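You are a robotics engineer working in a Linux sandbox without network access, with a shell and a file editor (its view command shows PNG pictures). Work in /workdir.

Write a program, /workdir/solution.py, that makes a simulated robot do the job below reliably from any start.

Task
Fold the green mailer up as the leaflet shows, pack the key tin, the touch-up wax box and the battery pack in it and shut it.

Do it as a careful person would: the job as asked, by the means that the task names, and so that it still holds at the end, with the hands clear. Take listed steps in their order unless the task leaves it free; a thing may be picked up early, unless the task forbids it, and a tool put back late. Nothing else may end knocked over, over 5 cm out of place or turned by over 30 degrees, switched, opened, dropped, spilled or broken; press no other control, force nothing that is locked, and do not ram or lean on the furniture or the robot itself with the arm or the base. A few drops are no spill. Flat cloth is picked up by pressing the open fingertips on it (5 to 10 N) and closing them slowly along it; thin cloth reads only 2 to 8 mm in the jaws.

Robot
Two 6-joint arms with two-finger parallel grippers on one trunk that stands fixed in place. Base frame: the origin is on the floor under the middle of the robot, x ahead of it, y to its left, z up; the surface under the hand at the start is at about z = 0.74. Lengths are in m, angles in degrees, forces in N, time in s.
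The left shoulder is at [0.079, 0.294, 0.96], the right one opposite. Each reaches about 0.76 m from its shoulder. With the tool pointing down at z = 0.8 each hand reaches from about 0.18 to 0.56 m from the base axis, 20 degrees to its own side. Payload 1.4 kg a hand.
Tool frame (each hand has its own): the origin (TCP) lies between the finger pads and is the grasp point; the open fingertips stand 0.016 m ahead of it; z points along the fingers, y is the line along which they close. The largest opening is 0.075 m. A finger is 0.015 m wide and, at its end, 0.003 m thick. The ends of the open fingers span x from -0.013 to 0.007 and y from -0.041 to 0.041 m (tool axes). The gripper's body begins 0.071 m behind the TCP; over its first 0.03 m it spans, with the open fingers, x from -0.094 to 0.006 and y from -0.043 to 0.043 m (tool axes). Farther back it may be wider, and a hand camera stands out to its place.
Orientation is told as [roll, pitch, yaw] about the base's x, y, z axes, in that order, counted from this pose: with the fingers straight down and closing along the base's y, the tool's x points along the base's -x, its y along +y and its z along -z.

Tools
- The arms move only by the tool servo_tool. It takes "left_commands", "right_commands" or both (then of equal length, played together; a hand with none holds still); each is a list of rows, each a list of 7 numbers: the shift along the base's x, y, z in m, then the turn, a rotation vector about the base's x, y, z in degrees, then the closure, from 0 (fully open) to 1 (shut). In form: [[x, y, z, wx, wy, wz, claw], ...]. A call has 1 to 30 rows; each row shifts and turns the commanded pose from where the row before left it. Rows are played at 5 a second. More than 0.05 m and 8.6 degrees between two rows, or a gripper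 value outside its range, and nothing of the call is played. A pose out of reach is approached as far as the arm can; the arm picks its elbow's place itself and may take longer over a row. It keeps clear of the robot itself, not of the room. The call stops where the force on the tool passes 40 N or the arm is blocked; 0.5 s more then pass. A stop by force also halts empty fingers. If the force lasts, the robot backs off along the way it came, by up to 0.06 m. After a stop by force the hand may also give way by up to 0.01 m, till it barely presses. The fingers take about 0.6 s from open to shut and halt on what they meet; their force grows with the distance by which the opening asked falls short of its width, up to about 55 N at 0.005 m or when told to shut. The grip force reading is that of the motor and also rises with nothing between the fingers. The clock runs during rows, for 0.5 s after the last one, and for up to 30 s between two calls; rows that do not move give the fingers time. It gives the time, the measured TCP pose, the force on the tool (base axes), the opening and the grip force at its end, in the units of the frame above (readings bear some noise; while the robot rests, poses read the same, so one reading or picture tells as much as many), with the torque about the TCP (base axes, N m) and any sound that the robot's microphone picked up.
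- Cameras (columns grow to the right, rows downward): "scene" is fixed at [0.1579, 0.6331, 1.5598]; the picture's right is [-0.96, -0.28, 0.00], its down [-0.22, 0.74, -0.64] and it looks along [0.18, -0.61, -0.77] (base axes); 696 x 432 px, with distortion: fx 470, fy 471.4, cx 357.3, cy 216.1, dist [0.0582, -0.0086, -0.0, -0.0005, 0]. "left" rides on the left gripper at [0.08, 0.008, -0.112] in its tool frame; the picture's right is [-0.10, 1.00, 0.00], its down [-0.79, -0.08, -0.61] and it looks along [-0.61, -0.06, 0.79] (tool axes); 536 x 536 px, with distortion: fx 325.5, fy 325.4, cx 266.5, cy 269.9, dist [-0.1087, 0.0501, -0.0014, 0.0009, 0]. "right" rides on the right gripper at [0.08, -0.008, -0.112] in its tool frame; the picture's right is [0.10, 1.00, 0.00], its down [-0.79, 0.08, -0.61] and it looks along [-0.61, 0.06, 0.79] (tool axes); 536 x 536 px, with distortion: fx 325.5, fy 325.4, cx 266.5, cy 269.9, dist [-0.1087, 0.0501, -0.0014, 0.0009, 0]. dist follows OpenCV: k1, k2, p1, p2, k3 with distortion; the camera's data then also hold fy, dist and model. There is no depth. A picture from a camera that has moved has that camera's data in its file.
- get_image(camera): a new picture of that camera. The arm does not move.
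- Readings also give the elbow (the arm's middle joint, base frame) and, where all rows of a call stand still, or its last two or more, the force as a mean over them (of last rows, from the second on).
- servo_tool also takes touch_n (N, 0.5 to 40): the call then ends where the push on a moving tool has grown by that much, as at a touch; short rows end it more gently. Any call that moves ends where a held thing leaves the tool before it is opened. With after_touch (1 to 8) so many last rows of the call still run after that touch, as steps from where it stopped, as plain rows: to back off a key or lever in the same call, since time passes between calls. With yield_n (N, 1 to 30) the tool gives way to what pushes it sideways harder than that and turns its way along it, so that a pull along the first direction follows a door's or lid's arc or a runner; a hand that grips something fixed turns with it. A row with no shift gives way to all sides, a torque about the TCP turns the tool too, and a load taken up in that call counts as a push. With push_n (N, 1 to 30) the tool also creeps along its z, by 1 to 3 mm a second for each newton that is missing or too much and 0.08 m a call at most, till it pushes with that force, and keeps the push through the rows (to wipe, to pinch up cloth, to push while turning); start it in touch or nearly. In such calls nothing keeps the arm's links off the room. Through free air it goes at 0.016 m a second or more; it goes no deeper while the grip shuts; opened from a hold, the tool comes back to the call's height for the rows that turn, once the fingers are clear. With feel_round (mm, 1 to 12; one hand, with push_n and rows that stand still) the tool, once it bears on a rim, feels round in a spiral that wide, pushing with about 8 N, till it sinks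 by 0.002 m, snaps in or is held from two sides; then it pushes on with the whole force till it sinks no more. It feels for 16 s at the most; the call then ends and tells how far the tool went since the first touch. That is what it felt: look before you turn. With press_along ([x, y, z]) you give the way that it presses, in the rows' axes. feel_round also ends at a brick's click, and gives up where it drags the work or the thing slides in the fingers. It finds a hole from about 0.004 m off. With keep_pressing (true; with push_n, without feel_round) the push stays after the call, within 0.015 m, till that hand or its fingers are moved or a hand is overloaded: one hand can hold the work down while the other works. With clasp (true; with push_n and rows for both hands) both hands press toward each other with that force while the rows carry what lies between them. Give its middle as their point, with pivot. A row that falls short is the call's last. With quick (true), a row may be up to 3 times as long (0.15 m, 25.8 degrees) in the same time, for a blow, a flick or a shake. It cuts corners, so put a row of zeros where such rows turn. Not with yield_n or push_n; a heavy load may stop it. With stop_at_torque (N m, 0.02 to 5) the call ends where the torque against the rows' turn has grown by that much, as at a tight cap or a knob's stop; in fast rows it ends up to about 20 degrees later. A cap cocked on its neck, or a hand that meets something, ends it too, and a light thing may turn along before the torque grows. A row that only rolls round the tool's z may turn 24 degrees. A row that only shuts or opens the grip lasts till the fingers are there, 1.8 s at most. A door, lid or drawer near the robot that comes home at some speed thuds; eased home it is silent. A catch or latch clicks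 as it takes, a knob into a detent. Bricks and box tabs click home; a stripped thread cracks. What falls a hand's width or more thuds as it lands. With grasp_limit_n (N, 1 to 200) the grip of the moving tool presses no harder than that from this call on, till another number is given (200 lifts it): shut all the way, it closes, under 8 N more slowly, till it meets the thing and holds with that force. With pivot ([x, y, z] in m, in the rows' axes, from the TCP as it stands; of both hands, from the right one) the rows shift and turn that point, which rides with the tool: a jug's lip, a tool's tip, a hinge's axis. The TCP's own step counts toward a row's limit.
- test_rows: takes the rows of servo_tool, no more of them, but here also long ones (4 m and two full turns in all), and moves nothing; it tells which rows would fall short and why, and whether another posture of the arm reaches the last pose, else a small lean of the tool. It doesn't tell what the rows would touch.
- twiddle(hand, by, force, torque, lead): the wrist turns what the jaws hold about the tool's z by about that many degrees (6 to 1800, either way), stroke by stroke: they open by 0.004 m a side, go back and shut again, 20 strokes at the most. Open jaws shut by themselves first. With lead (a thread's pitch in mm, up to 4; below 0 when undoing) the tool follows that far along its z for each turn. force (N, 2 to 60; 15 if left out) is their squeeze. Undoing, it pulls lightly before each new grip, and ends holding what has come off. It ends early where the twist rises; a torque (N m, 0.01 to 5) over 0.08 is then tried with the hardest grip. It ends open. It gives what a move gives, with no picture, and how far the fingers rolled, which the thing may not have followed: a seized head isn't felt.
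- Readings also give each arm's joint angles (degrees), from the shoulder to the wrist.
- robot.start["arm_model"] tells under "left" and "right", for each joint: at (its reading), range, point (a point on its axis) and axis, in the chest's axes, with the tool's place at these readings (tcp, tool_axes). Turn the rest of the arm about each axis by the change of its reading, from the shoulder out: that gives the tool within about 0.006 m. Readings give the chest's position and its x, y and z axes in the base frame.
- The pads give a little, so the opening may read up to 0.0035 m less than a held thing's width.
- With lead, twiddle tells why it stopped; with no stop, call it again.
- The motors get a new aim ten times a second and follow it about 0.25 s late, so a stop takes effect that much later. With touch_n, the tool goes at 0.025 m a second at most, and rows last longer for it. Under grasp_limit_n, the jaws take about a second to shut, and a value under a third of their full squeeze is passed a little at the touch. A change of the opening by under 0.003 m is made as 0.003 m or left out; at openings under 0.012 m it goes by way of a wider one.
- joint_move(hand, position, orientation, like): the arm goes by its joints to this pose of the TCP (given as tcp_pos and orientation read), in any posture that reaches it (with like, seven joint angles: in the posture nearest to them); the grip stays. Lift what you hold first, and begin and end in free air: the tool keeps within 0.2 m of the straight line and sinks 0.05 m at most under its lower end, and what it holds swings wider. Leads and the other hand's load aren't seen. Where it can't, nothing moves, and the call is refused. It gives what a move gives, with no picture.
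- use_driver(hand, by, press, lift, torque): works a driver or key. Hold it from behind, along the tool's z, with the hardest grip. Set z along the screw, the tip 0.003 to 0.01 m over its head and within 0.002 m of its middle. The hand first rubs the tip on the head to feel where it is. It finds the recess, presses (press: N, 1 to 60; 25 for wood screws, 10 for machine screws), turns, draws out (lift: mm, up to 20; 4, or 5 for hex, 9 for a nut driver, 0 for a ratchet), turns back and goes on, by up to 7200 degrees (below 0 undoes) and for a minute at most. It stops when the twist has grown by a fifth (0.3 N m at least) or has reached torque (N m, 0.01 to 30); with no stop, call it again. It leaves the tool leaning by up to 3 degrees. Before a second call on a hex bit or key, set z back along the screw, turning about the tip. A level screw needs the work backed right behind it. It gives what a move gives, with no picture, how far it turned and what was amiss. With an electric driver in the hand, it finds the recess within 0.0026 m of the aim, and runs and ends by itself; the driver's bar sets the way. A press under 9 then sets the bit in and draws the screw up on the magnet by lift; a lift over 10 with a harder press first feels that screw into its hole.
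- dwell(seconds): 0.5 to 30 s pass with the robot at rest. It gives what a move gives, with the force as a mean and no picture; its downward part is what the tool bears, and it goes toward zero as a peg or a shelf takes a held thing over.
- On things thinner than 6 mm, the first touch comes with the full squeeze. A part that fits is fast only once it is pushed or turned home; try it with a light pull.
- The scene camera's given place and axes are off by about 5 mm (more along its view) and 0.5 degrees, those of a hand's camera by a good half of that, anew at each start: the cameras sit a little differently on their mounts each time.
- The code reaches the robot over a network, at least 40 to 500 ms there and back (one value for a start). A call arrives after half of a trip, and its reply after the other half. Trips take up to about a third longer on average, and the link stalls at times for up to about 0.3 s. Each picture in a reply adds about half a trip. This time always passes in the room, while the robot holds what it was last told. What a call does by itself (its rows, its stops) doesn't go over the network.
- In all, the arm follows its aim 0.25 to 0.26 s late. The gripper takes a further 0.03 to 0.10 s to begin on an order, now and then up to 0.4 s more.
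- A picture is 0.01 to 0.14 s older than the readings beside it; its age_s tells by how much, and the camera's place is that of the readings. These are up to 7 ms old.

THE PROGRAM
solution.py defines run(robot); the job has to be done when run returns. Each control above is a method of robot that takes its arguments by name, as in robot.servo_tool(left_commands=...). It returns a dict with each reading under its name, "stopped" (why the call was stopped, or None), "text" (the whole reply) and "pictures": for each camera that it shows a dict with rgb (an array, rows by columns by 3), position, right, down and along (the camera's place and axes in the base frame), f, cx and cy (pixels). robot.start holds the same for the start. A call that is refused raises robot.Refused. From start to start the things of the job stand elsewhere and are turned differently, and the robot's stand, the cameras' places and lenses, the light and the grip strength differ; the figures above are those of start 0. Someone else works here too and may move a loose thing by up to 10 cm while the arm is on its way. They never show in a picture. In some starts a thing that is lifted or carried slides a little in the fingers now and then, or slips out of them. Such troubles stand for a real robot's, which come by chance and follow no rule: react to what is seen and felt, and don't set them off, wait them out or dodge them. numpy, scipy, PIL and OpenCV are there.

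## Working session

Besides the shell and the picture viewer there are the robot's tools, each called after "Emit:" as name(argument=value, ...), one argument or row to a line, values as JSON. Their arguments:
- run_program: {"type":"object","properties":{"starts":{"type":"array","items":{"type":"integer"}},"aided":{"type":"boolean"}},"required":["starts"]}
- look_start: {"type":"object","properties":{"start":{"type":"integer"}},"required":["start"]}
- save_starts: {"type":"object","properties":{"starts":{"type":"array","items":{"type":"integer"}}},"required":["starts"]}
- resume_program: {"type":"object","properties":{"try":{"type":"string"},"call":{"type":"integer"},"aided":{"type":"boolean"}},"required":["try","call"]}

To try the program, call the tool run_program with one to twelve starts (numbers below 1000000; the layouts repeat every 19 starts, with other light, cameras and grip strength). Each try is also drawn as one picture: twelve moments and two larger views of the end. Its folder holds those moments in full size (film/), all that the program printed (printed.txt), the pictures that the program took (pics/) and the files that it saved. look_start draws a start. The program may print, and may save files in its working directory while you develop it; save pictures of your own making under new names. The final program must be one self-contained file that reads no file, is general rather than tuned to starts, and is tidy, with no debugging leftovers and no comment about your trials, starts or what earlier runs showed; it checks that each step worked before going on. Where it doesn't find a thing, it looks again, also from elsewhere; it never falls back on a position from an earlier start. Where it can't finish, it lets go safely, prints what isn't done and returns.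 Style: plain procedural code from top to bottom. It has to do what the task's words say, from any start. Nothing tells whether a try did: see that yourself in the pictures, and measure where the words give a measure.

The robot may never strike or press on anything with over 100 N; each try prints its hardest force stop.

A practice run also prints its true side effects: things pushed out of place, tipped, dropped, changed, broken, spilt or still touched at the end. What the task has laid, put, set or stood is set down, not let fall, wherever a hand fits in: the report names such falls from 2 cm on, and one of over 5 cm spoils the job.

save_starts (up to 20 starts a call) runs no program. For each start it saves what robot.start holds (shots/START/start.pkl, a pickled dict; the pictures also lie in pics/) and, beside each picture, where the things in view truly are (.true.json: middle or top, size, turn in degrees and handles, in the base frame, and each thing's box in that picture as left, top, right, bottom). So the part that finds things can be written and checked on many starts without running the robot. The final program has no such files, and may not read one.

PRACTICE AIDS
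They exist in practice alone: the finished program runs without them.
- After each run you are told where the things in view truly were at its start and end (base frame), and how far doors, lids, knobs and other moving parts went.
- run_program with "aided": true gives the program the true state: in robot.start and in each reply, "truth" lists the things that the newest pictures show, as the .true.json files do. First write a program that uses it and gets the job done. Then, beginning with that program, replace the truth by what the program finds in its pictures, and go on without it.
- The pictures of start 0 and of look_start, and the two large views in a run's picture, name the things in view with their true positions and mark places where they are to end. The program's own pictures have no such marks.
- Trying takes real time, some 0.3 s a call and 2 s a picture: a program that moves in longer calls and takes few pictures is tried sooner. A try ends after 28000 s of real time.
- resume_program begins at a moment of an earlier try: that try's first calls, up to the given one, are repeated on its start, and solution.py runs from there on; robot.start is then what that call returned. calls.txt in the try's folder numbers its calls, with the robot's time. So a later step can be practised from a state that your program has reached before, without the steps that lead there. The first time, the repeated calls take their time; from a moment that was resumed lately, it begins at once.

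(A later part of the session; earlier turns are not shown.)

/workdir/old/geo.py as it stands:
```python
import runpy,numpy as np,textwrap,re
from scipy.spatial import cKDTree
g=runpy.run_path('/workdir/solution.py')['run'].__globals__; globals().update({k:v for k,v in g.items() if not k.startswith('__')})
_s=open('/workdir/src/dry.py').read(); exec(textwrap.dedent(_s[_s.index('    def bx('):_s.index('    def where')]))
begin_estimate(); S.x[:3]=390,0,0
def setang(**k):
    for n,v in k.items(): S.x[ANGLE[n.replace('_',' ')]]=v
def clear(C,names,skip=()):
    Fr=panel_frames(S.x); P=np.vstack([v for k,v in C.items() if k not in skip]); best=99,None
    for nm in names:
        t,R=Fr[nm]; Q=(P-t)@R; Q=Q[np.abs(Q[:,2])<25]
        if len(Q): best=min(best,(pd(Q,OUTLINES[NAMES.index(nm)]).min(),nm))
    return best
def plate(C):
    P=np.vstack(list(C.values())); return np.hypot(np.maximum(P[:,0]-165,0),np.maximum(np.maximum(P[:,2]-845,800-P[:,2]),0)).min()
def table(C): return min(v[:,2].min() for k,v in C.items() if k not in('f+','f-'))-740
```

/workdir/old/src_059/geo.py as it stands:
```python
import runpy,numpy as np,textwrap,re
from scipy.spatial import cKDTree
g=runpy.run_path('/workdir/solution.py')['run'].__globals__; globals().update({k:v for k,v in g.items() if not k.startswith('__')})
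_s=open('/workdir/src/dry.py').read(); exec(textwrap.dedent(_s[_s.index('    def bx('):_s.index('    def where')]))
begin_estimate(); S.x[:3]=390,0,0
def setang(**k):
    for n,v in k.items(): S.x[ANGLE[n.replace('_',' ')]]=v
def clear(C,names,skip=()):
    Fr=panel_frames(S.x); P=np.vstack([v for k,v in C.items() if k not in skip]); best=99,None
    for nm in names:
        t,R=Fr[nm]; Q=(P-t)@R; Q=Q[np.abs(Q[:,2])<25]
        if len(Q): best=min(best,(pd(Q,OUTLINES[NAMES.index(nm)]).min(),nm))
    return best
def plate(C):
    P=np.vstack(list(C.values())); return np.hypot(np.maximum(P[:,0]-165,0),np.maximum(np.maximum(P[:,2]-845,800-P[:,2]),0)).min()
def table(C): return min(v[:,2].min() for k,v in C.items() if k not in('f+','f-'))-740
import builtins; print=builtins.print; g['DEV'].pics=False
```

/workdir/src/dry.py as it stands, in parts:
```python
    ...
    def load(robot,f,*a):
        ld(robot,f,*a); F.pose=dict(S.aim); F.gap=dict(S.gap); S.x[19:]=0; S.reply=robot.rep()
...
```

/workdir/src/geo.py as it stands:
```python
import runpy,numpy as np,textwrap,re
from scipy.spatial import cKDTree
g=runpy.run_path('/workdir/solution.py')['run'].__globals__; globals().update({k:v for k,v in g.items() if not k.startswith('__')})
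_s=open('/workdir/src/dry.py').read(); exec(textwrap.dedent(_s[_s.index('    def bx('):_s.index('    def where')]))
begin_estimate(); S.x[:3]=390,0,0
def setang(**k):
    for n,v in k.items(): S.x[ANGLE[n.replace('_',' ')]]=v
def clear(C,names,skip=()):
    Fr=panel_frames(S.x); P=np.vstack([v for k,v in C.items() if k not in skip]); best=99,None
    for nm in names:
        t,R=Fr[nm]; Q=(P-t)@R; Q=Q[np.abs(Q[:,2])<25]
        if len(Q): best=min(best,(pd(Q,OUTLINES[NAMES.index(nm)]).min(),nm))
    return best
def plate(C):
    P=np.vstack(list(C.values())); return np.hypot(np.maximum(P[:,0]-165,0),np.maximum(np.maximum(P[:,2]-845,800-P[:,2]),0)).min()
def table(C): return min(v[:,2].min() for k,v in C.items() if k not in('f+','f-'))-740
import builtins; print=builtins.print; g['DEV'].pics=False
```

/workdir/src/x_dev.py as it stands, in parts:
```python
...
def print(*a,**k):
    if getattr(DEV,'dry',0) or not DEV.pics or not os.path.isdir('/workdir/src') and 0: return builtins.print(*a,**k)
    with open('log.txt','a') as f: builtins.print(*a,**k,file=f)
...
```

Emit:
run_program(
  starts=[0,1,2,3,5,9,13,16],
  aided=true,
)

```text
start 0: the program ran to its end; ended at 113 s after 82 calls; force stops 0; side effects: kit cell on the floor; picture: runs/060_start0/film.png
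truly, at the start (base frame, m): green mailer middle [0.24, 0.096, 0.741], turned -87.0 degrees; key tin middle [0.465, 0.377, 0.748], turned -8.0 degrees; green mailer inside top [0.244, 0.096, 0.743], turned -87.0 degrees; touch-up wax box middle [0.475, -0.162, 0.748], turned -1.0 degrees; battery pack middle [0.265, -0.217, 0.749], turned 80.0 degrees; green mailer left back ear middle [0.323, 0.222, 0.741], turned to 0.0 degrees (shut 90.0, open 0.0); green mailer right inner wall middle [0.251, -0.103, 0.741], turned to 0.0 degrees (shut 90.0, open 0.0); green mailer right back ear middle [0.336, -0.02, 0.741], turned to 0.0 degrees (shut 90.0, open 0.0); green mailer left lid wing middle [0.414, 0.216, 0.741], turned to 0.0 degrees (shut 90.0, open 0.0); green mailer right wall top middle [0.249, -0.069, 0.741], turned to 0.0 degrees (shut 90.0, open 0.0); green mailer right outer wall middle [0.247, -0.034, 0.741], turned to -0.0 degrees (shut 90.0, open 0.0); green mailer back wall middle [0.331, 0.101, 0.741], turned to -0.0 degrees (shut 90.0, open 0.0); green mailer left outer wall middle [0.233, 0.226, 0.741], turned to -0.0 degrees (shut 90.0, open 0.0); green mailer left wall top middle [0.232, 0.261, 0.741], turned to 0.0 degrees (shut 90.0, open 0.0); green mailer lid middle [0.419, 0.105, 0.741], turned to -0.0 degrees (shut 90.0, open 0.0); green mailer right lid wing middle [0.426, -0.005, 0.741], turned to 0.0 degrees (shut 90.0, open 0.0)
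truly, at the end (base frame, m): green mailer middle [0.24, 0.096, 0.741], turned -87.0 degrees; key tin middle [0.465, 0.377, 0.748], turned -8.0 degrees; green mailer inside top [0.244, 0.096, 0.743], turned -87.0 degrees; touch-up wax box middle [0.507, -0.216, 0.748], turned -1.0 degrees; green mailer back wall middle [0.331, 0.101, 0.741], turned to -0.0 degrees (shut 90.0, open 0.0); green mailer lid middle [0.419, 0.105, 0.741], turned to -0.0 degrees (shut 90.0, open 0.0); green mailer right inner wall middle [0.251, -0.103, 0.741], turned to 0.0 degrees (shut 90.0, open 0.0); green mailer right back ear middle [0.336, -0.02, 0.741], turned to 0.0 degrees (shut 90.0, open 0.0); green mailer right wall top middle [0.249, -0.069, 0.741], turned to 0.0 degrees (shut 90.0, open 0.0); green mailer left back ear middle [0.323, 0.222, 0.741], turned to 0.0 degrees (shut 90.0, open 0.0); green mailer right outer wall middle [0.247, -0.034, 0.741], turned to -0.0 degrees (shut 90.0, open 0.0); green mailer left lid wing middle [0.414, 0.216, 0.741], turned to 0.0 degrees (shut 90.0, open 0.0); green mailer right lid wing middle [0.426, -0.005, 0.741], turned to 0.0 degrees (shut 90.0, open 0.0); green mailer left outer wall middle [0.233, 0.226, 0.741], turned to -0.0 degrees (shut 90.0, open 0.0); green mailer tuck flap middle [0.505, 0.11, 0.741], turned to -0.0 degrees (shut 90.0, open 0.0); green mailer left wall top middle [0.232, 0.261, 0.741], turned to 0.0 degrees (shut 90.0, open 0.0)
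truly, parts that move: green mailer left back ear turns from 90 (shut) to 0 (open) degrees: 0 at the start, 0 to 0 on the way, 0 at the end; green mailer right inner wall turns from 90 (shut) to 0 (open) degrees: 0 at the start, 0 to 0 on the way, 0 at the end; green mailer right back ear turns from 90 (shut) to 0 (open) degrees: 0 at the start, 0 to 0 on the way, 0 at the end; green mailer left lid wing turns from 90 (shut) to 0 (open) degrees: 0 at the start, 0 to 0 on the way, 0 at the end; green mailer right wall top turns from 90 (shut) to 0 (open) degrees: 0 at the start, 0 to 0 on the way, 0 at the end; green mailer right outer wall turns from 90 (shut) to 0 (open) degrees: -0 at the start, -0 to -0 on the way, -0 at the end; green mailer back wall turns from 90 (shut) to 0 (open) degrees: -0 at the start, -0 to -0 on the way, -0 at the end; green mailer left outer wall turns from 90 (shut) to 0 (open) degrees: -0 at the start, -0 to -0 on the way, -0 at the end

start 1: the program ran to its end; ended at 279 s after 164 calls; force stops 0; side effects: none; picture: runs/060_start1/film.png
truly, at the start (base frame, m): green mailer middle [0.419, -0.079, 0.741], turned -77.0 degrees; key tin middle [0.563, 0.252, 0.748], turned -163.0 degrees; green mailer inside top [0.423, -0.078, 0.743], turned -77.0 degrees; touch-up wax box middle [0.633, -0.272, 0.748], turned -86.0 degrees; battery pack middle [0.559, -0.3, 0.749], turned 115.0 degrees; green mailer left front ear middle [0.305, 0.019, 0.741], turned to -0.0 degrees (shut 90.0, open 0.0); green mailer left wall top middle [0.382, 0.082, 0.741], turned to 0.0 degrees (shut 90.0, open 0.0); green mailer left inner wall middle [0.374, 0.115, 0.741], turned to 0.0 degrees (shut 90.0, open 0.0);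 green mailer left outer wall middle [0.39, 0.048, 0.741], turned to -0.0 degrees (shut 90.0, open 0.0); green mailer front wall middle [0.331, -0.099, 0.741], turned to 0.0 degrees (shut 90.0, open 0.0); green mailer left back ear middle [0.479, 0.06, 0.741], turned to 0.0 degrees (shut 90.0, open 0.0); green mailer back wall middle [0.508, -0.058, 0.741], turned to -0.0 degrees (shut 90.0, open 0.0); green mailer right front ear middle [0.36, -0.217, 0.741], turned to -0.0 degrees (shut 90.0, open 0.0); green mailer left lid wing middle [0.57, 0.07, 0.741], turned to 0.0 degrees (shut 90.0, open 0.0); green mailer right inner wall middle [0.464, -0.273, 0.741], turned to 0.0 degrees (shut 90.0, open 0.0); green mailer right outer wall middle [0.449, -0.205, 0.741], turned to -0.0 degrees (shut 90.0, open 0.0)
truly, at the end (base frame, m): green mailer middle [0.283, 0.01, 0.742], turned -81.0 degrees; key tin middle [0.563, 0.252, 0.748], turned -163.0 degrees; green mailer inside top [0.287, 0.011, 0.743], turned -81.0 degrees; touch-up wax box middle [0.633, -0.272, 0.748], turned -86.0 degrees; battery pack middle [0.575, -0.31, 0.749], turned 179.0 degrees; green mailer right inner wall middle [0.314, -0.182, 0.758], turned to 29.4 degrees (shut 90.0, open 0.0); green mailer left back ear middle [0.351, 0.144, 0.742], turned to 0.2 degrees (shut 90.0, open 0.0); green mailer right outer wall middle [0.304, -0.118, 0.742], turned to 0.2 degrees (shut 90.0, open 0.0); green mailer right wall top middle [0.31, -0.152, 0.742], turned to 1.0 degrees (shut 90.0, open 0.0); green mailer right back ear middle [0.39, -0.095, 0.742], turned to 0.2 degrees (shut 90.0, open 0.0); green mailer left outer wall middle [0.261, 0.139, 0.742], turned to 0.0 degrees (shut 90.0,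 open 0.0); green mailer left inner wall middle [0.251, 0.203, 0.757], turned to 27.8 degrees (shut 90.0, open 0.0); green mailer back wall middle [0.372, 0.025, 0.742], turned to -0.1 degrees (shut 90.0, open 0.0); green mailer left wall top middle [0.256, 0.173, 0.742], turned to 1.9 degrees (shut 90.0, open 0.0); green mailer left lid wing middle [0.442, 0.149, 0.742], turned to 0.4 degrees (shut 90.0, open 0.0); green mailer right front ear middle [0.214, -0.124, 0.742], turned to 1.0 degrees (shut 90.0, open 0.0)
truly, parts that move: green mailer left front ear turns from 90 (shut) to 0 (open) degrees: -0 at the start, -0 to 1.4 on the way, 1 at the end; green mailer left wall top turns from 90 (shut) to 0 (open) degrees: 0 at the start, -0.1 to 10.9 on the way, 1.9 at the end; green mailer left inner wall turns from 90 (shut) to 0 (open) degrees: 0 at the start, -0.1 to 61.5 on the way, 27.8 at the end; green mailer left outer wall turns from 90 (shut) to 0 (open) degrees: -0 at the start, -0.1 to 10.1 on the way, 0 at the end; green mailer front wall turns from 90 (shut) to 0 (open) degrees: 0 at the start, 0 to 1 on the way, 1 at the end; green mailer left back ear turns from 90 (shut) to 0 (open) degrees: 0 at the start, 0 to 0.2 on the way, 0.2 at the end; green mailer back wall turns from 90 (shut) to 0 (open) degrees: -0 at the start, -0.6 to 2.5 on the way, -0.1 at the end; green mailer right front ear turns from 90 (shut) to 0 (open) degrees: -0 at the start, -0 to 1 on the way, 1 at the end

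start 2: the program ran to its end; ended at 398 s after 247 calls; force stops 1, the hardest at 40 N; side effects: none; picture: runs/060_start2/film.png
truly, at the start (base frame, m): green mailer middle [0.29, 0.026, 0.741], turned -88.0 degrees; key tin middle [0.283, 0.321, 0.748], turned 159.0 degrees; green mailer inside top [0.294, 0.026, 0.743], turned -88.0 degrees; touch-up wax box middle [0.518, -0.183, 0.748], turned 160.0 degrees; battery pack middle [0.311, -0.276, 0.749], turned 158.0 degrees; green mailer right wall top middle [0.295, -0.139, 0.741], turned to 0.0 degrees (shut 90.0, open 0.0); green mailer right inner wall middle [0.297, -0.173, 0.741], turned to 0.0 degrees (shut 90.0, open 0.0); green mailer right outer wall middle [0.294, -0.104, 0.741], turned to -0.0 degrees (shut 90.0, open 0.0); green mailer left outer wall middle [0.286, 0.156, 0.741], turned to -0.0 degrees (shut 90.0, open 0.0); green mailer left back ear middle [0.375, 0.15, 0.741], turned to 0.0 degrees (shut 90.0, open 0.0); green mailer left wall top middle [0.285, 0.19, 0.741], turned to 0.0 degrees (shut 90.0, open 0.0); green mailer right back ear middle [0.383, -0.093, 0.741], turned to 0.0 degrees (shut 90.0, open 0.0); green mailer back wall middle [0.381, 0.029, 0.741], turned to -0.0 degrees (shut 90.0, open 0.0); green mailer right front ear middle [0.205, -0.098, 0.741], turned to -0.0 degrees (shut 90.0, open 0.0); green mailer left inner wall middle [0.284, 0.225, 0.741], turned to 0.0 degrees (shut 90.0, open 0.0); green mailer left front ear middle [0.197, 0.144, 0.741], turned to -0.0 degrees (shut 90.0, open 0.0)
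truly, at the end (base frame, m): green mailer middle [0.383, 0.018, 0.741], turned -82.0 degrees; key tin middle [0.486, 0.329, 0.748], turned -178.0 degrees; green mailer inside top [0.387, 0.018, 0.743], turned -82.0 degrees; touch-up wax box middle [0.523, -0.185, 0.748], turned -178.0 degrees; battery pack middle [0.382, -0.307, 0.749], turned 155.0 degrees; green mailer left lid wing middle [0.451, 0.139, 0.86], turned to 0.0 degrees (shut 90.0, open 0.0); green mailer right lid wing middle [0.482, -0.08, 0.86], turned to 1.0 degrees (shut 90.0, open 0.0); green mailer right inner wall middle [0.399, -0.095, 0.81], turned to 71.3 degrees (shut 90.0, open 0.0); green mailer tuck flap middle [0.485, 0.032, 0.942], turned to -0.0 degrees (shut 90.0, open 0.0); green mailer right wall top middle [0.403, -0.122, 0.792], turned to 33.0 degrees (shut 90.0, open 0.0); green mailer right front ear middle [0.356, -0.089, 0.777], turned to 74.6 degrees (shut 90.0, open 0.0); green mailer lid middle [0.467, 0.03, 0.859], turned to -0.5 degrees (shut 90.0, open 0.0); green mailer left front ear middle [0.326, 0.115, 0.777], turned to 69.5 degrees (shut 90.0, open 0.0); green mailer left back ear middle [0.409, 0.126, 0.776], turned to 70.5 degrees (shut 90.0, open 0.0); green mailer right outer wall middle [0.4, -0.1, 0.765], turned to 48.3 degrees (shut 90.0, open 0.0); green mailer right back ear middle [0.437, -0.077, 0.776], turned to 76.3 degrees (shut 90.0, open 0.0)
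truly, parts that move: green mailer right wall top turns from 90 (shut) to 0 (open) degrees: 0 at the start, 0 to 61.1 on the way, 33 at the end; green mailer right inner wall turns from 90 (shut) to 0 (open) degrees: 0 at the start, 0 to 126.1 on the way, 71.3 at the end; green mailer right outer wall turns from 90 (shut) to 0 (open) degrees: -0 at the start, -0.1 to 90.5 on the way, 48.3 at the end; green mailer left outer wall turns from 90 (shut) to 0 (open) degrees: -0 at the start, -0.5 to 4.6 on the way, 1 at the end; green mailer left back ear turns from 90 (shut) to 0 (open) degrees: 0 at the start, -22.5 to 138.7 on the way, 70.5 at the end; green mailer left wall top turns from 90 (shut) to 0 (open) degrees: 0 at the start, -1.2 to 8 on the way, 0.3 at the end; green mailer right back ear turns from 90 (shut) to 0 (open) degrees: 0 at the start, -22.5 to 140.9 on the way, 76.3 at the end; green mailer back wall turns from 90 (shut) to 0 (open) degrees: -0 at the start, -0.5 to 147.7 on the way, 81.9 at the end

start 3: the program ran to its end; ended at 463 s after 266 calls; force stops 1, the hardest at 41 N; side effects: none; picture: runs/060_start3/film.png
truly, at the start (base frame, m): green mailer middle [0.325, -0.006, 0.741], turned -79.0 degrees; key tin middle [0.537, 0.262, 0.748], turned -125.0 degrees; green mailer inside top [0.329, -0.005, 0.743], turned -79.0 degrees; touch-up wax box middle [0.478, -0.2, 0.748], turned 99.0 degrees; battery pack middle [0.559, -0.153, 0.749], turned -157.0 degrees; green mailer left back ear middle [0.39, 0.13, 0.741], turned to 0.0 degrees (shut 90.0, open 0.0); green mailer left wall top middle [0.294, 0.156, 0.741], turned to 0.0 degrees (shut 90.0, open 0.0); green mailer left inner wall middle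 [0.287, 0.19, 0.741], turned to 0.0 degrees (shut 90.0, open 0.0); green mailer left outer wall middle [0.3, 0.122, 0.741], turned to -0.0 degrees (shut 90.0, open 0.0); green mailer left lid wing middle [0.481, 0.136, 0.741], turned to 0.0 degrees (shut 90.0, open 0.0); green mailer left front ear middle [0.215, 0.096, 0.741], turned to -0.0 degrees (shut 90.0, open 0.0); green mailer back wall middle [0.414, 0.011, 0.741], turned to -0.0 degrees (shut 90.0, open 0.0); green mailer lid middle [0.501, 0.028, 0.741], turned to -0.0 degrees (shut 90.0, open 0.0); green mailer front wall middle [0.236, -0.023, 0.741], turned to 0.0 degrees (shut 90.0, open 0.0); green mailer tuck flap middle [0.585, 0.044, 0.741], turned to -0.0 degrees (shut 90.0, open 0.0); green mailer right back ear middle [0.435, -0.108, 0.741], turned to 0.0 degrees (shut 90.0, open 0.0)
truly, at the end (base frame, m): green mailer middle [0.399, 0.046, 0.741], turned -88.0 degrees; key tin middle [0.537, 0.262, 0.748], turned -125.0 degrees; green mailer inside top [0.403, 0.047, 0.743], turned -88.0 degrees; touch-up wax box middle [0.515, -0.222, 0.748], turned 1.0 degrees; battery pack middle [0.559, -0.153, 0.749], turned -157.0 degrees; green mailer tuck flap middle [0.464, 0.049, 0.947], turned to -0.8 degrees (shut 90.0, open 0.0); green mailer left lid wing middle [0.457, 0.159, 0.863], turned to 0.2 degrees (shut 90.0, open 0.0); green mailer right lid wing middle [0.462, -0.061, 0.863], turned to 9.1 degrees (shut 90.0, open 0.0); green mailer right wall top middle [0.403, -0.049, 0.805], turned to 83.1 degrees (shut 90.0, open 0.0); green mailer lid middle [0.461, 0.049, 0.862], turned to -0.7 degrees (shut 90.0, open 0.0); green mailer left front ear middle [0.355, 0.158, 0.771], turned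 to 45.1 degrees (shut 90.0, open 0.0); green mailer right outer wall middle [0.403, -0.052, 0.773], turned to 89.6 degrees (shut 90.0, open 0.0); green mailer right inner wall middle [0.403, -0.045, 0.774], turned to 96.2 degrees (shut 90.0, open 0.0); green mailer left inner wall middle [0.392, 0.224, 0.775], turned to 56.8 degrees (shut 90.0, open 0.0); green mailer left back ear middle [0.43, 0.151, 0.772], turned to 71.2 degrees (shut 90.0, open 0.0); green mailer right back ear middle [0.436, -0.047, 0.772], turned to 89.5 degrees (shut 90.0, open 0.0)
truly, parts that move: green mailer left back ear turns from 90 (shut) to 0 (open) degrees: 0 at the start, -19.6 to 136.8 on the way, 71.2 at the end; green mailer left wall top turns from 90 (shut) to 0 (open) degrees: 0 at the start, -0.4 to 12.2 on the way, 11.7 at the end; green mailer left inner wall turns from 90 (shut) to 0 (open) degrees: 0 at the start, 0 to 63.9 on the way, 56.8 at the end; green mailer left outer wall turns from 90 (shut) to 0 (open) degrees: -0 at the start, -2.4 to 8.4 on the way, 2.3 at the end; green mailer left lid wing turns from 90 (shut) to 0 (open) degrees: 0 at the start, 0 to 0.3 on the way, 0.2 at the end; green mailer left front ear turns from 90 (shut) to 0 (open) degrees: -0 at the start, -53.2 to 150.8 on the way, 45.1 at the end; green mailer back wall turns from 90 (shut) to 0 (open) degrees: -0 at the start, -0.5 to 146.7 on the way, 87.8 at the end; green mailer lid turns from 90 (shut) to 0 (open) degrees: -0 at the start, -2.3 to 6.9 on the way, -0.7 at the end

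start 5: the program ran to its end; ended at 566 s after 313 calls; force stops 1, the hardest at 44 N; side effects: none; picture: runs/060_start5/film.png
truly, at the start (base frame, m): green mailer middle [0.338, -0.061, 0.741], turned -76.0 degrees; key tin middle [0.561, 0.175, 0.748], turned -81.0 degrees; green mailer inside top [0.342, -0.06, 0.743], turned -76.0 degrees; touch-up wax box middle [0.254, -0.253, 0.748], turned 150.0 degrees; battery pack middle [0.581, -0.269, 0.749], turned -49.0 degrees; green mailer left outer wall middle [0.306, 0.065, 0.741], turned to -0.0 degrees (shut 90.0, open 0.0); green mailer left wall top middle [0.297, 0.099, 0.741], turned to 0.0 degrees (shut 90.0, open 0.0); green mailer left front ear middle [0.221, 0.035, 0.741], turned to -0.0 degrees (shut 90.0, open 0.0); green mailer left inner wall middle [0.289, 0.132, 0.741], turned to 0.0 degrees (shut 90.0, open 0.0); green mailer left back ear middle [0.394, 0.079, 0.741], turned to 0.0 degrees (shut 90.0, open 0.0); green mailer right front ear middle [0.281, -0.2, 0.741], turned to -0.0 degrees (shut 90.0, open 0.0); green mailer right inner wall middle [0.387, -0.254, 0.741], turned to 0.0 degrees (shut 90.0, open 0.0); green mailer right wall top middle [0.378, -0.221, 0.741], turned to 0.0 degrees (shut 90.0, open 0.0); green mailer front wall middle [0.25, -0.083, 0.741], turned to 0.0 degrees (shut 90.0, open 0.0); green mailer right outer wall middle [0.37, -0.187, 0.741], turned to -0.0 degrees (shut 90.0, open 0.0); green mailer back wall middle [0.426, -0.038, 0.741], turned to -0.0 degrees (shut 90.0, open 0.0)
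truly, at the end (base frame, m): green mailer middle [0.391, 0.021, 0.741], turned -97.0 degrees; key tin middle [0.569, 0.225, 0.748], turned -1.0 degrees; green mailer inside top [0.395, 0.021, 0.743], turned -97.0 degrees; touch-up wax box middle [0.494, -0.298, 0.748], turned -180.0 degrees; battery pack middle [0.581, -0.269, 0.749], turned -49.0 degrees; green mailer right lid wing middle [0.442, -0.096, 0.863], turned to 0.4 degrees (shut 90.0, open 0.0); green mailer tuck flap middle [0.459, 0.013, 0.947], turned to -0.0 degrees (shut 90.0, open 0.0); green mailer left lid wing middle [0.468, 0.123, 0.862], turned to 0.1 degrees (shut 90.0, open 0.0); green mailer right wall top middle [0.38, -0.073, 0.805], turned to 88.7 degrees (shut 90.0, open 0.0); green mailer left inner wall middle [0.404, 0.13, 0.808], turned to 75.4 degrees (shut 90.0, open 0.0); green mailer lid middle [0.455, 0.014, 0.862], turned to -0.1 degrees (shut 90.0, open 0.0); green mailer left wall top middle [0.408, 0.159, 0.794], turned to 33.7 degrees (shut 90.0, open 0.0); green mailer left front ear middle [0.369, 0.122, 0.773], turned to 84.8 degrees (shut 90.0, open 0.0); green mailer right front ear middle [0.346, -0.069, 0.773], turned to 89.5 degrees (shut 90.0, open 0.0); green mailer right outer wall middle [0.38, -0.077, 0.773], turned to 89.5 degrees (shut 90.0, open 0.0); green mailer right inner wall middle [0.381, -0.069, 0.774], turned to 90.7 degrees (shut 90.0, open 0.0)
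truly, parts that move: green mailer left outer wall turns from 90 (shut) to 0 (open) degrees: -0 at the start, -0.3 to 90.5 on the way, 85.5 at the end; green mailer left wall top turns from 90 (shut) to 0 (open) degrees: 0 at the start, -1.2 to 60.4 on the way, 33.7 at the end; green mailer left front ear turns from 90 (shut) to 0 (open) degrees: -0 at the start, -47.1 to 149.6 on the way, 84.8 at the end; green mailer left inner wall turns from 90 (shut) to 0 (open) degrees: 0 at the start, -0.1 to 134.5 on the way, 75.4 at the end; green mailer left back ear turns from 90 (shut) to 0 (open) degrees: 0 at the start, -27.5 to 142.2 on the way, 89 at the end; green mailer right front ear turns from 90 (shut) to 0 (open) degrees: -0 at the start, -47.1 to 155 on the way, 89.5 at the end; green mailer right inner wall turns from 90 (shut) to 0 (open) degrees: 0 at the start, 0 to 129.6 on the way, 90.7 at the end; green mailer right wall top turns from 90 (shut) to 0 (open) degrees: 0 at the start, 0 to 90.3 on the way, 88.7 at the end

start 9: the program ran to its end; ended at 145 s after 89 calls; force stops 4, the hardest at 40 N; side effects: none; picture: runs/060_start9/film.png
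truly, at the start (base frame, m): green mailer middle [0.359, -0.065, 0.741], turned -111.0 degrees; key tin middle [0.607, 0.198, 0.748], turned -10.0 degrees; green mailer inside top [0.362, -0.066, 0.743], turned -111.0 degrees; touch-up wax box middle [0.598, -0.312, 0.748], turned -135.0 degrees; battery pack middle [0.377, -0.333, 0.749], turned -64.0 degrees; green mailer front wall middle [0.275, -0.032, 0.741], turned to 0.0 degrees (shut 90.0, open 0.0); green mailer left front ear middle [0.319, 0.08, 0.741], turned to -0.0 degrees (shut 90.0, open 0.0); green mailer right wall top middle [0.299, -0.219, 0.741], turned to 0.0 degrees (shut 90.0, open 0.0); green mailer right outer wall middle [0.312, -0.186, 0.741], turned to -0.0 degrees (shut 90.0, open 0.0); green mailer right inner wall middle [0.287, -0.251, 0.741], turned to 0.0 degrees (shut 90.0, open 0.0); green mailer right back ear middle [0.398, -0.21, 0.741], turned to 0.0 degrees (shut 90.0, open 0.0); green mailer left outer wall middle [0.406, 0.056, 0.741], turned to -0.0 degrees (shut 90.0, open 0.0); green mailer right front ear middle [0.232, -0.146, 0.741], turned to -0.0 degrees (shut 90.0, open 0.0); green mailer left wall top middle [0.418, 0.089, 0.741], turned to 0.0 degrees (shut 90.0, open 0.0); green mailer right lid wing middle [0.487, -0.233, 0.741], turned to 0.0 degrees (shut 90.0, open 0.0); green mailer back wall middle [0.443, -0.098, 0.741], turned to -0.0 degrees (shut 90.0, open 0.0)
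truly, at the end (base frame, m): green mailer middle [0.357, -0.025, 0.741], turned -105.0 degrees; key tin middle [0.607, 0.198, 0.748], turned -10.0 degrees; green mailer inside top [0.361, -0.026, 0.743], turned -105.0 degrees; touch-up wax box middle [0.598, -0.312, 0.748], turned -135.0 degrees; battery pack middle [0.377, -0.333, 0.749], turned -64.0 degrees; green mailer left front ear middle [0.302, 0.115, 0.742], turned to 0.4 degrees (shut 90.0, open 0.0); green mailer right outer wall middle [0.324, -0.15, 0.742], turned to 0.1 degrees (shut 90.0, open 0.0); green mailer right front ear middle [0.24, -0.119, 0.742], turned to 0.5 degrees (shut 90.0, open 0.0); green mailer right wall top middle [0.315, -0.184, 0.742], turned to -0.1 degrees (shut 90.0, open 0.0); green mailer left wall top middle [0.4, 0.135, 0.742], turned to -0.2 degrees (shut 90.0, open 0.0); green mailer left outer wall middle [0.391, 0.101, 0.742], turned to 0.1 degrees (shut 90.0, open 0.0); green mailer left inner wall middle [0.409, 0.168, 0.742], turned to -0.1 degrees (shut 90.0, open 0.0); green mailer front wall middle [0.27, -0.001, 0.742], turned to 0.7 degrees (shut 90.0, open 0.0); green mailer right back ear middle [0.412, -0.165, 0.742], turned to 0.7 degrees (shut 90.0, open 0.0); green mailer right inner wall middle [0.306, -0.217, 0.742], turned to -0.1 degrees (shut 90.0, open 0.0); green mailer back wall middle [0.445, -0.048, 0.742], turned to 0.0 degrees (shut 90.0, open 0.0)
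truly, parts that move: green mailer front wall turns from 90 (shut) to 0 (open) degrees: 0 at the start, 0 to 0.7 on the way, 0.7 at the end; green mailer left front ear turns from 90 (shut) to 0 (open) degrees: -0 at the start, -0 to 0.4 on the way, 0.4 at the end; green mailer right wall top turns from 90 (shut) to 0 (open) degrees: 0 at the start, -0.1 to 0 on the way, -0.1 at the end; green mailer right outer wall turns from 90 (shut) to 0 (open) degrees: -0 at the start, -0 to 0.2 on the way, 0.1 at the end; green mailer right inner wall turns from 90 (shut) to 0 (open) degrees: 0 at the start, -0.1 to 0 on the way, -0.1 at the end; green mailer right back ear turns from 90 (shut) to 0 (open) degrees: 0 at the start, 0 to 0.7 on the way, 0.7 at the end; green mailer left outer wall turns from 90 (shut) to 0 (open) degrees: -0 at the start, -0 to 0.4 on the way, 0.1 at the end; green mailer right front ear turns from 90 (shut) to 0 (open) degrees: -0 at the start, -0 to 0.5 on the way, 0.5 at the end

start 13: the program ran to its end; ended at 101 s after 74 calls; force stops 0; side effects: none; picture: runs/060_start13/film.png
truly, at the start (base frame, m): green mailer middle [0.474, 0.061, 0.741], turned -125.0 degrees; key tin middle [0.701, 0.202, 0.748], turned -72.0 degrees; green mailer inside top [0.477, 0.058, 0.743], turned -125.0 degrees; touch-up wax box middle [0.633, -0.235, 0.748], turned 163.0 degrees; battery pack middle [0.516, -0.231, 0.749], turned 73.0 degrees; green mailer front wall middle [0.4, 0.113, 0.741], turned to 0.0 degrees (shut 90.0, open 0.0); green mailer right front ear middle [0.331, 0.013, 0.741], turned to -0.0 degrees (shut 90.0, open 0.0); green mailer left front ear middle [0.471, 0.211, 0.741], turned to -0.0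 degrees (shut 90.0, open 0.0); green mailer right outer wall middle [0.399, -0.046, 0.741], turned to -0.0 degrees (shut 90.0, open 0.0); green mailer right wall top middle [0.379, -0.074, 0.741], turned to 0.0 degrees (shut 90.0, open 0.0); green mailer right inner wall middle [0.359, -0.102, 0.741], turned to 0.0 degrees (shut 90.0, open 0.0); green mailer left outer wall middle [0.549, 0.167, 0.741], turned to -0.0 degrees (shut 90.0, open 0.0); green mailer back wall middle [0.548, 0.008, 0.741], turned to -0.0 degrees (shut 90.0, open 0.0); green mailer left wall top middle [0.569, 0.195, 0.741], turned to 0.0 degrees (shut 90.0, open 0.0); green mailer right back ear middle [0.477, -0.09, 0.741], turned to 0.0 degrees (shut 90.0, open 0.0); green mailer left inner wall middle [0.589, 0.223, 0.741], turned to 0.0 degrees (shut 90.0, open 0.0)
truly, at the end (base frame, m): green mailer middle [0.423, 0.037, 0.742], turned -101.0 degrees; key tin middle [0.701, 0.202, 0.748], turned -72.0 degrees; green mailer inside top [0.427, 0.036, 0.743], turned -101.0 degrees; touch-up wax box middle [0.633, -0.235, 0.748], turned 163.0 degrees; battery pack middle [0.516, -0.231, 0.749], turned 73.0 degrees; green mailer left front ear middle [0.357, 0.172, 0.742], turned to 0.3 degrees (shut 90.0, open 0.0); green mailer right outer wall middle [0.399, -0.091, 0.742], turned to 0.3 degrees (shut 90.0, open 0.0); green mailer right wall top middle [0.392, -0.125, 0.742], turned to -0.2 degrees (shut 90.0, open 0.0); green mailer right front ear middle [0.313, -0.066, 0.742], turned to 0.7 degrees (shut 90.0, open 0.0); green mailer left outer wall middle [0.447, 0.164, 0.742], turned to 0.1 degrees (shut 90.0, open 0.0); green mailer right inner wall middle [0.386, -0.159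, 0.742], turned to -0.1 degrees (shut 90.0, open 0.0); green mailer left wall top middle [0.453, 0.199, 0.742], turned to -0.0 degrees (shut 90.0, open 0.0); green mailer left inner wall middle [0.459, 0.232, 0.742], turned to -0.0 degrees (shut 90.0, open 0.0); green mailer front wall middle [0.334, 0.053, 0.742], turned to 0.2 degrees (shut 90.0, open 0.0); green mailer right back ear middle [0.488, -0.099, 0.742], turned to 0.3 degrees (shut 90.0, open 0.0); green mailer left back ear middle [0.533, 0.139, 0.742], turned to 0.1 degrees (shut 90.0, open 0.0)
truly, parts that move: green mailer front wall turns from 90 (shut) to 0 (open) degrees: 0 at the start, 0 to 0.2 on the way, 0.2 at the end; green mailer right front ear turns from 90 (shut) to 0 (open) degrees: -0 at the start, -0 to 0.7 on the way, 0.7 at the end; green mailer left front ear turns from 90 (shut) to 0 (open) degrees: -0 at the start, -0 to 0.3 on the way, 0.3 at the end; green mailer right outer wall turns from 90 (shut) to 0 (open) degrees: -0 at the start, -0 to 0.5 on the way, 0.3 at the end; green mailer right wall top turns from 90 (shut) to 0 (open) degrees: 0 at the start, -0.2 to 0 on the way, -0.2 at the end; green mailer right inner wall turns from 90 (shut) to 0 (open) degrees: 0 at the start, -0.1 to 0 on the way, -0.1 at the end; green mailer left outer wall turns from 90 (shut) to 0 (open) degrees: -0 at the start, -0 to 0.1 on the way, 0.1 at the end; green mailer back wall turns from 90 (shut) to 0 (open) degrees: -0 at the start, -0 to -0 on the way, -0 at the end

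start 16: the program ran to its end; ended at 327 s after 194 calls; force stops 1, the hardest at 40 N; side effects: none; picture: runs/060_start16/film.png
truly, at the start (base frame, m): green mailer middle [0.297, -0.061, 0.741], turned -105.0 degrees; key tin middle [0.462, 0.174, 0.748], turned 67.0 degrees; green mailer inside top [0.301, -0.062, 0.743], turned -105.0 degrees; touch-up wax box middle [0.586, -0.296, 0.748], turned 82.0 degrees; battery pack middle [0.458, -0.311, 0.749], turned -120.0 degrees; green mailer right back ear middle [0.351, -0.201, 0.741], turned to 0.0 degrees (shut 90.0, open 0.0); green mailer left outer wall middle [0.332, 0.065, 0.741], turned to -0.0 degrees (shut 90.0, open 0.0); green mailer left front ear middle [0.244, 0.08, 0.741], turned to -0.0 degrees (shut 90.0, open 0.0); green mailer right outer wall middle [0.263, -0.186, 0.741], turned to -0.0 degrees (shut 90.0, open 0.0); green mailer right wall top middle [0.253, -0.22, 0.741], turned to 0.0 degrees (shut 90.0, open 0.0); green mailer front wall middle [0.21, -0.037, 0.741], turned to 0.0 degrees (shut 90.0, open 0.0); green mailer left wall top middle [0.341, 0.098, 0.741], turned to 0.0 degrees (shut 90.0, open 0.0); green mailer right inner wall middle [0.244, -0.253, 0.741], turned to 0.0 degrees (shut 90.0, open 0.0); green mailer right lid wing middle [0.441, -0.215, 0.741], turned to 0.0 degrees (shut 90.0, open 0.0); green mailer left inner wall middle [0.35, 0.131, 0.741], turned to 0.0 degrees (shut 90.0, open 0.0); green mailer left back ear middle [0.415, 0.032, 0.741], turned to 0.0 degrees (shut 90.0, open 0.0)
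truly, at the end (base frame, m): green mailer middle [0.383, -0.012, 0.741], turned -100.0 degrees; key tin middle [0.516, 0.211, 0.748], turned -1.0 degrees; green mailer inside top [0.387, -0.013, 0.743], turned -100.0 degrees; touch-up wax box middle [0.586, -0.296, 0.748], turned 82.0 degrees; battery pack middle [0.458, -0.311, 0.749], turned -120.0 degrees; green mailer right lid wing middle [0.451, -0.136, 0.859], turned to 1.2 degrees (shut 90.0, open 0.0); green mailer tuck flap middle [0.489, -0.03, 0.942], turned to 0.0 degrees (shut 90.0, open 0.0); green mailer left lid wing middle [0.488, 0.082, 0.859], turned to 0.2 degrees (shut 90.0, open 0.0); green mailer lid middle [0.47, -0.027, 0.859], turned to 0.9 degrees (shut 90.0, open 0.0); green mailer left front ear middle [0.33, 0.12, 0.767], turned to 1.1 degrees (shut 90.0, open 0.0); green mailer right front ear middle [0.289, -0.119, 0.767], turned to 0.1 degrees (shut 90.0, open 0.0); green mailer right back ear middle [0.433, -0.143, 0.77], turned to -10.9 degrees (shut 90.0, open 0.0); green mailer right inner wall middle [0.351, -0.205, 0.757], turned to 27.5 degrees (shut 90.0, open 0.0); green mailer front wall middle [0.308, 0.0, 0.768], turned to 56.7 degrees (shut 90.0, open 0.0); green mailer right outer wall middle [0.362, -0.141, 0.742], turned to 0.0 degrees (shut 90.0, open 0.0); green mailer left inner wall middle [0.416, 0.178, 0.76], turned to 36.8 degrees (shut 90.0, open 0.0)
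truly, parts that move: green mailer right back ear turns from 90 (shut) to 0 (open) degrees: 0 at the start, -24.2 to 0.5 on the way, -10.9 at the end; green mailer left outer wall turns from 90 (shut) to 0 (open) degrees: -0 at the start, -0.4 to 4 on the way, 0 at the end; green mailer left front ear turns from 90 (shut) to 0 (open) degrees: -0 at the start, -0 to 3.3 on the way, 1.1 at the end; green mailer right outer wall turns from 90 (shut) to 0 (open) degrees: -0 at the start, -0.1 to 0.1 on the way, 0 at the end; green mailer right wall top turns from 90 (shut) to 0 (open) degrees: 0 at the start, -0.1 to 7.7 on the way, 1.1 at the end; green mailer front wall turns from 90 (shut) to 0 (open) degrees: 0 at the start, 0 to 79.9 on the way, 56.7 at the end; green mailer left wall top turns from 90 (shut) to 0 (open) degrees: 0 at the start, -1.6 to 7.5 on the way, -0.3 at the end; green mailer right inner wall turns from 90 (shut) to 0 (open) degrees: 0 at the start, 0 to 62.7 on the way, 27.5 at the end
```

```bash
cd /workdir/runs; cat > ../dev/lg.sh <<'EOF'
#!/bin/bash
# lg.sh RUN_START from-pattern lines
f=/workdir/runs/$1/log.txt
sed -n "/$2/,\$p" $f | head -${3:-40} | sed 's/\.0*\([] ]\)/\1/g; s/\([0-9]\)\.[0-9]\([] ]\)/\1\2/g; s/  */ /g; s/\[ /[/g; s/ gap0.0//; s/hand out of reach, approached as far as the arm can/OOR/' | cut -c1-${4:-170}
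EOF
chmod +x ../dev/lg.sh; ../dev/lg.sh 060_start0 "#14" 40; echo; ../dev/lg.sh 060_start13 "#14" 40; echo;  ../dev/lg.sh 060_start9 "#14" 50
```

```text
 #14 s t52 136/151 d[0 0 0] box[232 96 4] T[240 96 3] 
making room round the mailer: the touch-up wax box is not where it was
 tou [467 -163 3] 0.58 0.86 [475 -162 -1]
 tou [468 -163 3] 0.59 0.86 [475 -162 -1]
 bat [258 -220 -99] 0.93 [265 -217 80]
 key [453 381 -2] 1 0.77 [465 377 -8]
 #15 s t64 136/151 d[0 0 0] box[232 96 3] T[240 96 3] 
 tou [466 -164 -1] 0.62 0.91 [475 -162 -1]
 r t72 aim[218 -273 6] at[219 -274 4] F[0 0 1] gap31.4
 tou [497 -217 -1] 0.61 0.91 [507 -216 -1]
 tou [497 -217 -1] 0.61 0.91 [507 -216 -1]
 bat [255 -218 78] 1 [265 -217 80]
 r t88 aim[4 -314 6] at[5 -315 4] F[0 -0 0] gap29.5
 !! 97 None {'heard': 'thud'}
making room round the mailer: the battery pack is not where it was
 tou [500 -218 2] 0.61 0.84 [507 -216 -1]
 tou [500 -218 2] 0.61 0.84 [507 -216 -1]
 key [452 381 -7] 1 0.73 [465 377 -8]
Not done: the battery pack was not found, and what comes after it.

 #14 s t38 240/249 d[0 0 0] box[465 70 -34] T[474 61 -35] 
== DONE making room round the mailer t 38 call 30
 #15 l t42 217/281 d[1 0 1] box[465 70 -34] T[474 61 -35] 
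 l t45 aim[-46 77 -5] at[-42 74 2] F[4 2 13]
 #16 r t49 172/229 d[-1 0 1] box[466 70 -34] T[474 61 -35] 
 r t52 aim[-42 -95 -9] at[-41 -77 2] F[1 1 15]
 l t54 aim[-63 83 -3] at[-29 75 3] F[7 2 10]
 r t54 aim[-57 -101 -9] at[-40 -71 2] F[2 5 9]
 #17 lr t57 523/555 d[-52 -26 -1] box[421 53 -18] T[432 43 -20] 
 #18 l t59 228/280 d[-1 -1 0] box[421 53 -18] T[432 43 -20] 
 l t62 aim[-48 80 -3] at[-42 74 2] F[3 1 12]
 #19 r t64 191/234 d[1 -1 1] box[421 54 -19] T[432 43 -20] 
 r t67 aim[-46 -93 -6] at[-40 -76 3] F[-0 -2 13]
 l t69 aim[-63 83 -3] at[-31 76 3] F[6 3 9]
 r t69 aim[-45 -98 -7] at[-43 -73 3] F[-4 3 10]
 #20 lr t72 509/544 d[-33 -10 -1] box[412 47 -13] T[424 38 -14] 
 #21 l t74 223/281 d[-2 0 0] box[413 47 -13] T[424 38 -14] 
 l t76 aim[-48 81 -3] at[-42 75 2] F[4 -0 9]
 #22 r t78 188/236 d[1 -1 1] box[412 48 -13] T[424 38 -14] 
 r t81 aim[-47 -91 -6] at[-40 -77 3] F[-2 -3 11]
 l t83 aim[-64 84 -3] at[-29 76 2] F[6 3 11]
 r t83 aim[-38 -92 -5] at[-44 -74 3] F[-6 1 10]
 #23 lr t86 502/528 d[-28 -6 0] box[410 46 -11] T[423 37 -12] 
 #24 l t88 227/278 d[-2 0 0] box[411 46 -11] T[423 37 -12] 
 l t91 aim[-48 82 -3] at[-43 76 2] F[-0 0 9]
 #25 r t93 188/230 d[0 -1 1] box[411 47 -11] T[423 37 -12] 
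 r t96 aim[-47 -91 -5] at[-41 -77 2] F[-1 -1 12]
 l t98 aim[-65 85 -4 ] at[-32 76 2] F[7 1 8]
 r t98 aim[-36 -90 -4] at[-45 -73 3] F[-8 1 10]
 #26 lr t101 506/530 d[-25 -5 -1] box[409 46 -10] T[423 37 -11] 
Not done: squaring the blank up, and what comes after it.

 #14 s t47 161/173 d[0 0 0] box[359 -66 -21] T[359 -65 -21] 
== DONE making room round the mailer t 47 call 33
 #15 l t53 135/176 d[1 0 1] box[359 -66 -21] T[359 -65 -21] 
 l t56 aim[-3 83 -6] at[3 75 2] F[2 -1 13]
 #16 r t59 119/158 d[1 0 1] box[360 -65 -21] T[359 -65 -21] 
 r t62 aim[-1 -89 -2] at[4 -76 3] F[1 -0 16]
 !! 64 stopped in row 6 (right hand): the force on the tool passed its limit {}
squaring the blank up: a hand was stopped on its way
 #17 lr t72 159/550 FAIL d[0 0 0] box[359 20 0] T[358 -46 -18] 
 #18 slr t79 441/468 d[2 -1 0] box[358 -46 -18] T[358 -46 -18] 
 #19 lr t83 507/555 d[0 2 0] box[358 -47 -18] T[358 -46 -18] 
 #20 l t85 135/176 d[0 0 0] box[358 -47 -18] T[358 -46 -18] 
 l t89 aim[-3 83 -5] at[1 79 2] F[-2 1 16]
 #21 r t91 120/161 d[3 -1 1] box[357 -45 -18] T[358 -46 -18] 
 r t94 aim[-1 -89 -2] at[5 -77 3] F[2 -1 19]
 !! 95 stopped in row 4 (right hand): the force on the tool passed its limit {}
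squaring the blank up: a hand was stopped on its way
 #22 lr t103 488/522 d[-53 41 0] box[357 -42 -17] T[357 -42 -18] 
 #23 l t106 134/172 d[1 3 0] box[356 -43 -17] T[357 -42 -18] 
 l t109 aim[-3 83 -5] at[1 80 2 ] F[-0 1 17]
 #24 r t111 120/166 d[0 0 1] box[357 -42 -17] T[357 -42 -18] 
 r t114 aim[-0 -89 -2] at[4 -77 3 ] F[1 0 19]
 !! 116 stopped in row 5 (right hand): the force on the tool passed its limit {}
squaring the blank up: a hand was stopped on its way
 #25 lr t123 493/523 d[-47 37 0] box[356 -37 -16] T[358 -37 -17] 
 #26 l t126 128/170 d[0 2 0] box[355 -37 -16] T[358 -37 -17] 
 l t130 aim[-2 84 -5] at[0 80 1] F[-2 1 18]
 #27 r t132 126/168 d[-1 0 0] box[356 -37 -16] T[358 -37 -17] 
 r t135 aim[-0 -89 -3 ] at[6 -77 3] F[-1 -0 17]
 !! 137 stopped in row 7 (right hand): the force on the tool passed its limit {}
squaring the blank up: a hand was stopped on its way
 #28 lr t144 498/540 d[-38 27 1] box[356 -23 -14] T[357 -25 -15] 
Not done: squaring the blank up, and what comes after it.
```

View /workdir/runs/060_start0/film.png

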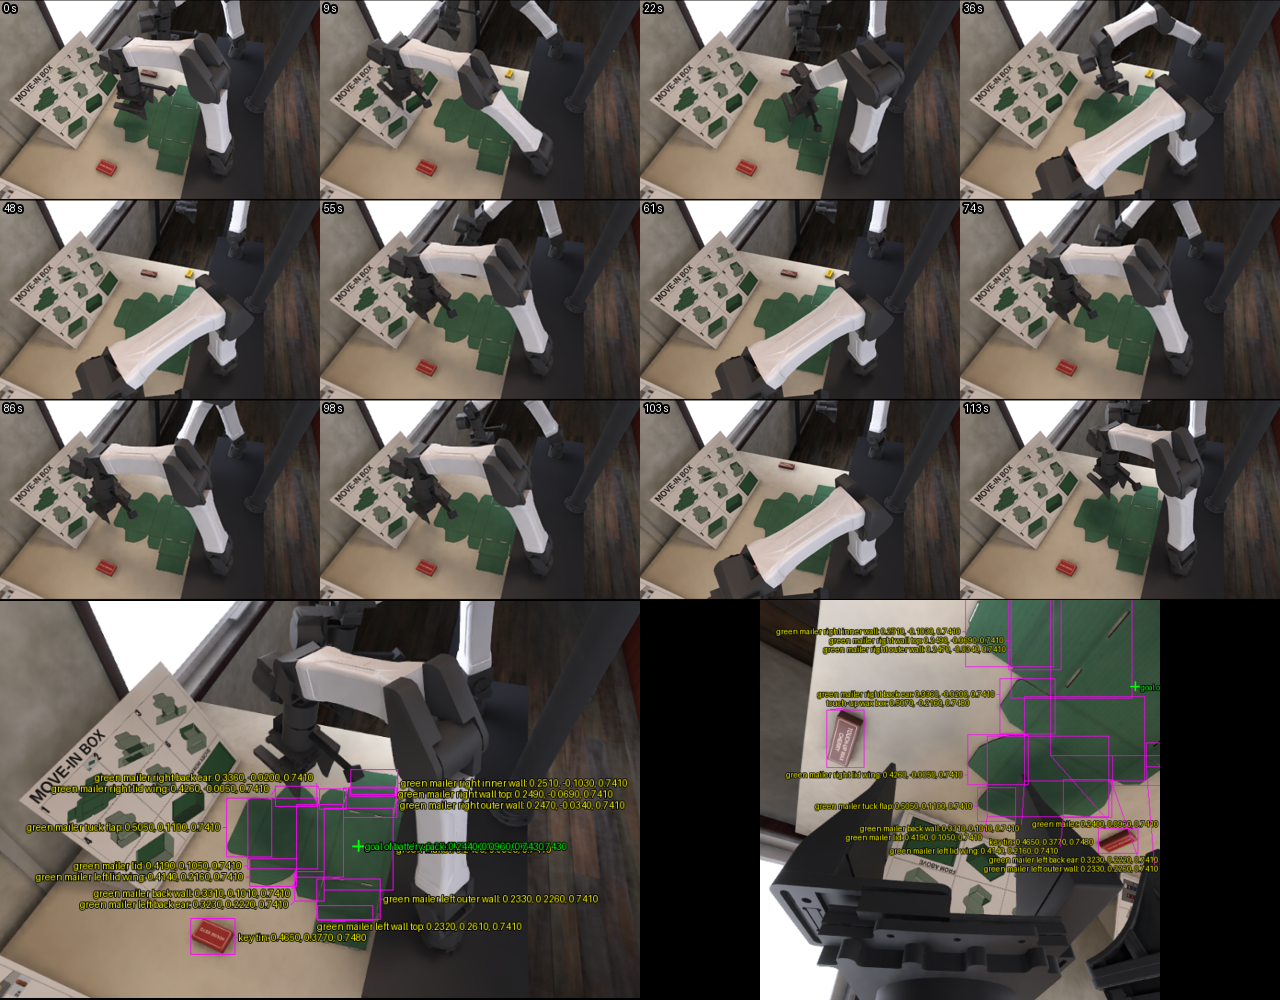

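```bash
cd /workdir; ls runs/060_start0/pics | grep png | tail -14 | tr '\n' ' '; cd src; cat > q_tmp.py <<'EOF'
from geo import *
import pickle
L=pickle.load(open('/workdir/runs/060_start0/log.pkl','rb'))
for aim,r in L:
    if 50<r['time']<100: print(r['time'],aim['right'][0].round(),np.round(r['right_contact_force']),r['right_finger_gap'],r.get('heard',''))
EOF
python3 q_tmp.py; rm q_tmp.py
```

```text
056_scene.png 058_left.png 059_right.png 062_right.png 072_right.png 074_right.png 084_right.png 089_scene.png 091_left.png 092_right.png 095_left.png 096_right.png 098_left.png 099_right.png 52.3 [ 439. -257.  955.] [-3. -1.  0.] 0.075 
55.3 [ 469. -159.  847.] [0. 0. 2.] 0.075 
58.0 [ 445. -160.  942.] [ 1.  0. -3.] 0.075 
60.9 [ 299. -422.  962.] [ 1. -1. -0.] 0.075 
64.5 [ 439. -257.  954.] [-3. -0. -0.] 0.075 
67.5 [ 470. -159.  847.] [2. 1. 2.] 0.075 
69.9 [ 469. -159.  766.] [ 0. -0.  2.] 0.062 
72.4 [ 469. -159.  766.] [0. 0. 1.] 0.0314 
73.7 [ 469. -159.  807.] [ 1.  1. -4.] 0.0314 
74.8 [ 503. -211.  807.] [-6. -1.  0.] 0.0314 
76.5 [ 504. -211.  765.] [-5. -1.  3.] 0.0314 
77.9 [ 504. -211.  765.] [-4. -1.  3.] 0.0403 
79.6 [ 503. -211.  847.] [ 1. -1. -4.] 0.0745 
83.3 [ 266. -208.  841.] [ 3.  3. -1.] 0.0745 
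85.7 [ 264. -205.  761.] [1. 0. 2.] 0.0601 
88.2 [ 264. -205.  761.] [ 0. -0.  0.] 0.0295 
89.4 [ 263. -206.  801.] [ 0.  1. -4.] 0.0295 
92.6 [ 375. -273.  801.] [-6. -1.  0.] 0.0295 
94.3 [ 375. -273.  759.] [-0. -1.  2.] 0.0295 
95.9 [ 375. -273.  759.] [-3. -0.  0.] 0.0377 
97.5 [ 374. -273.  842.] [ 1. -0. -3.] 0.075 thud
```

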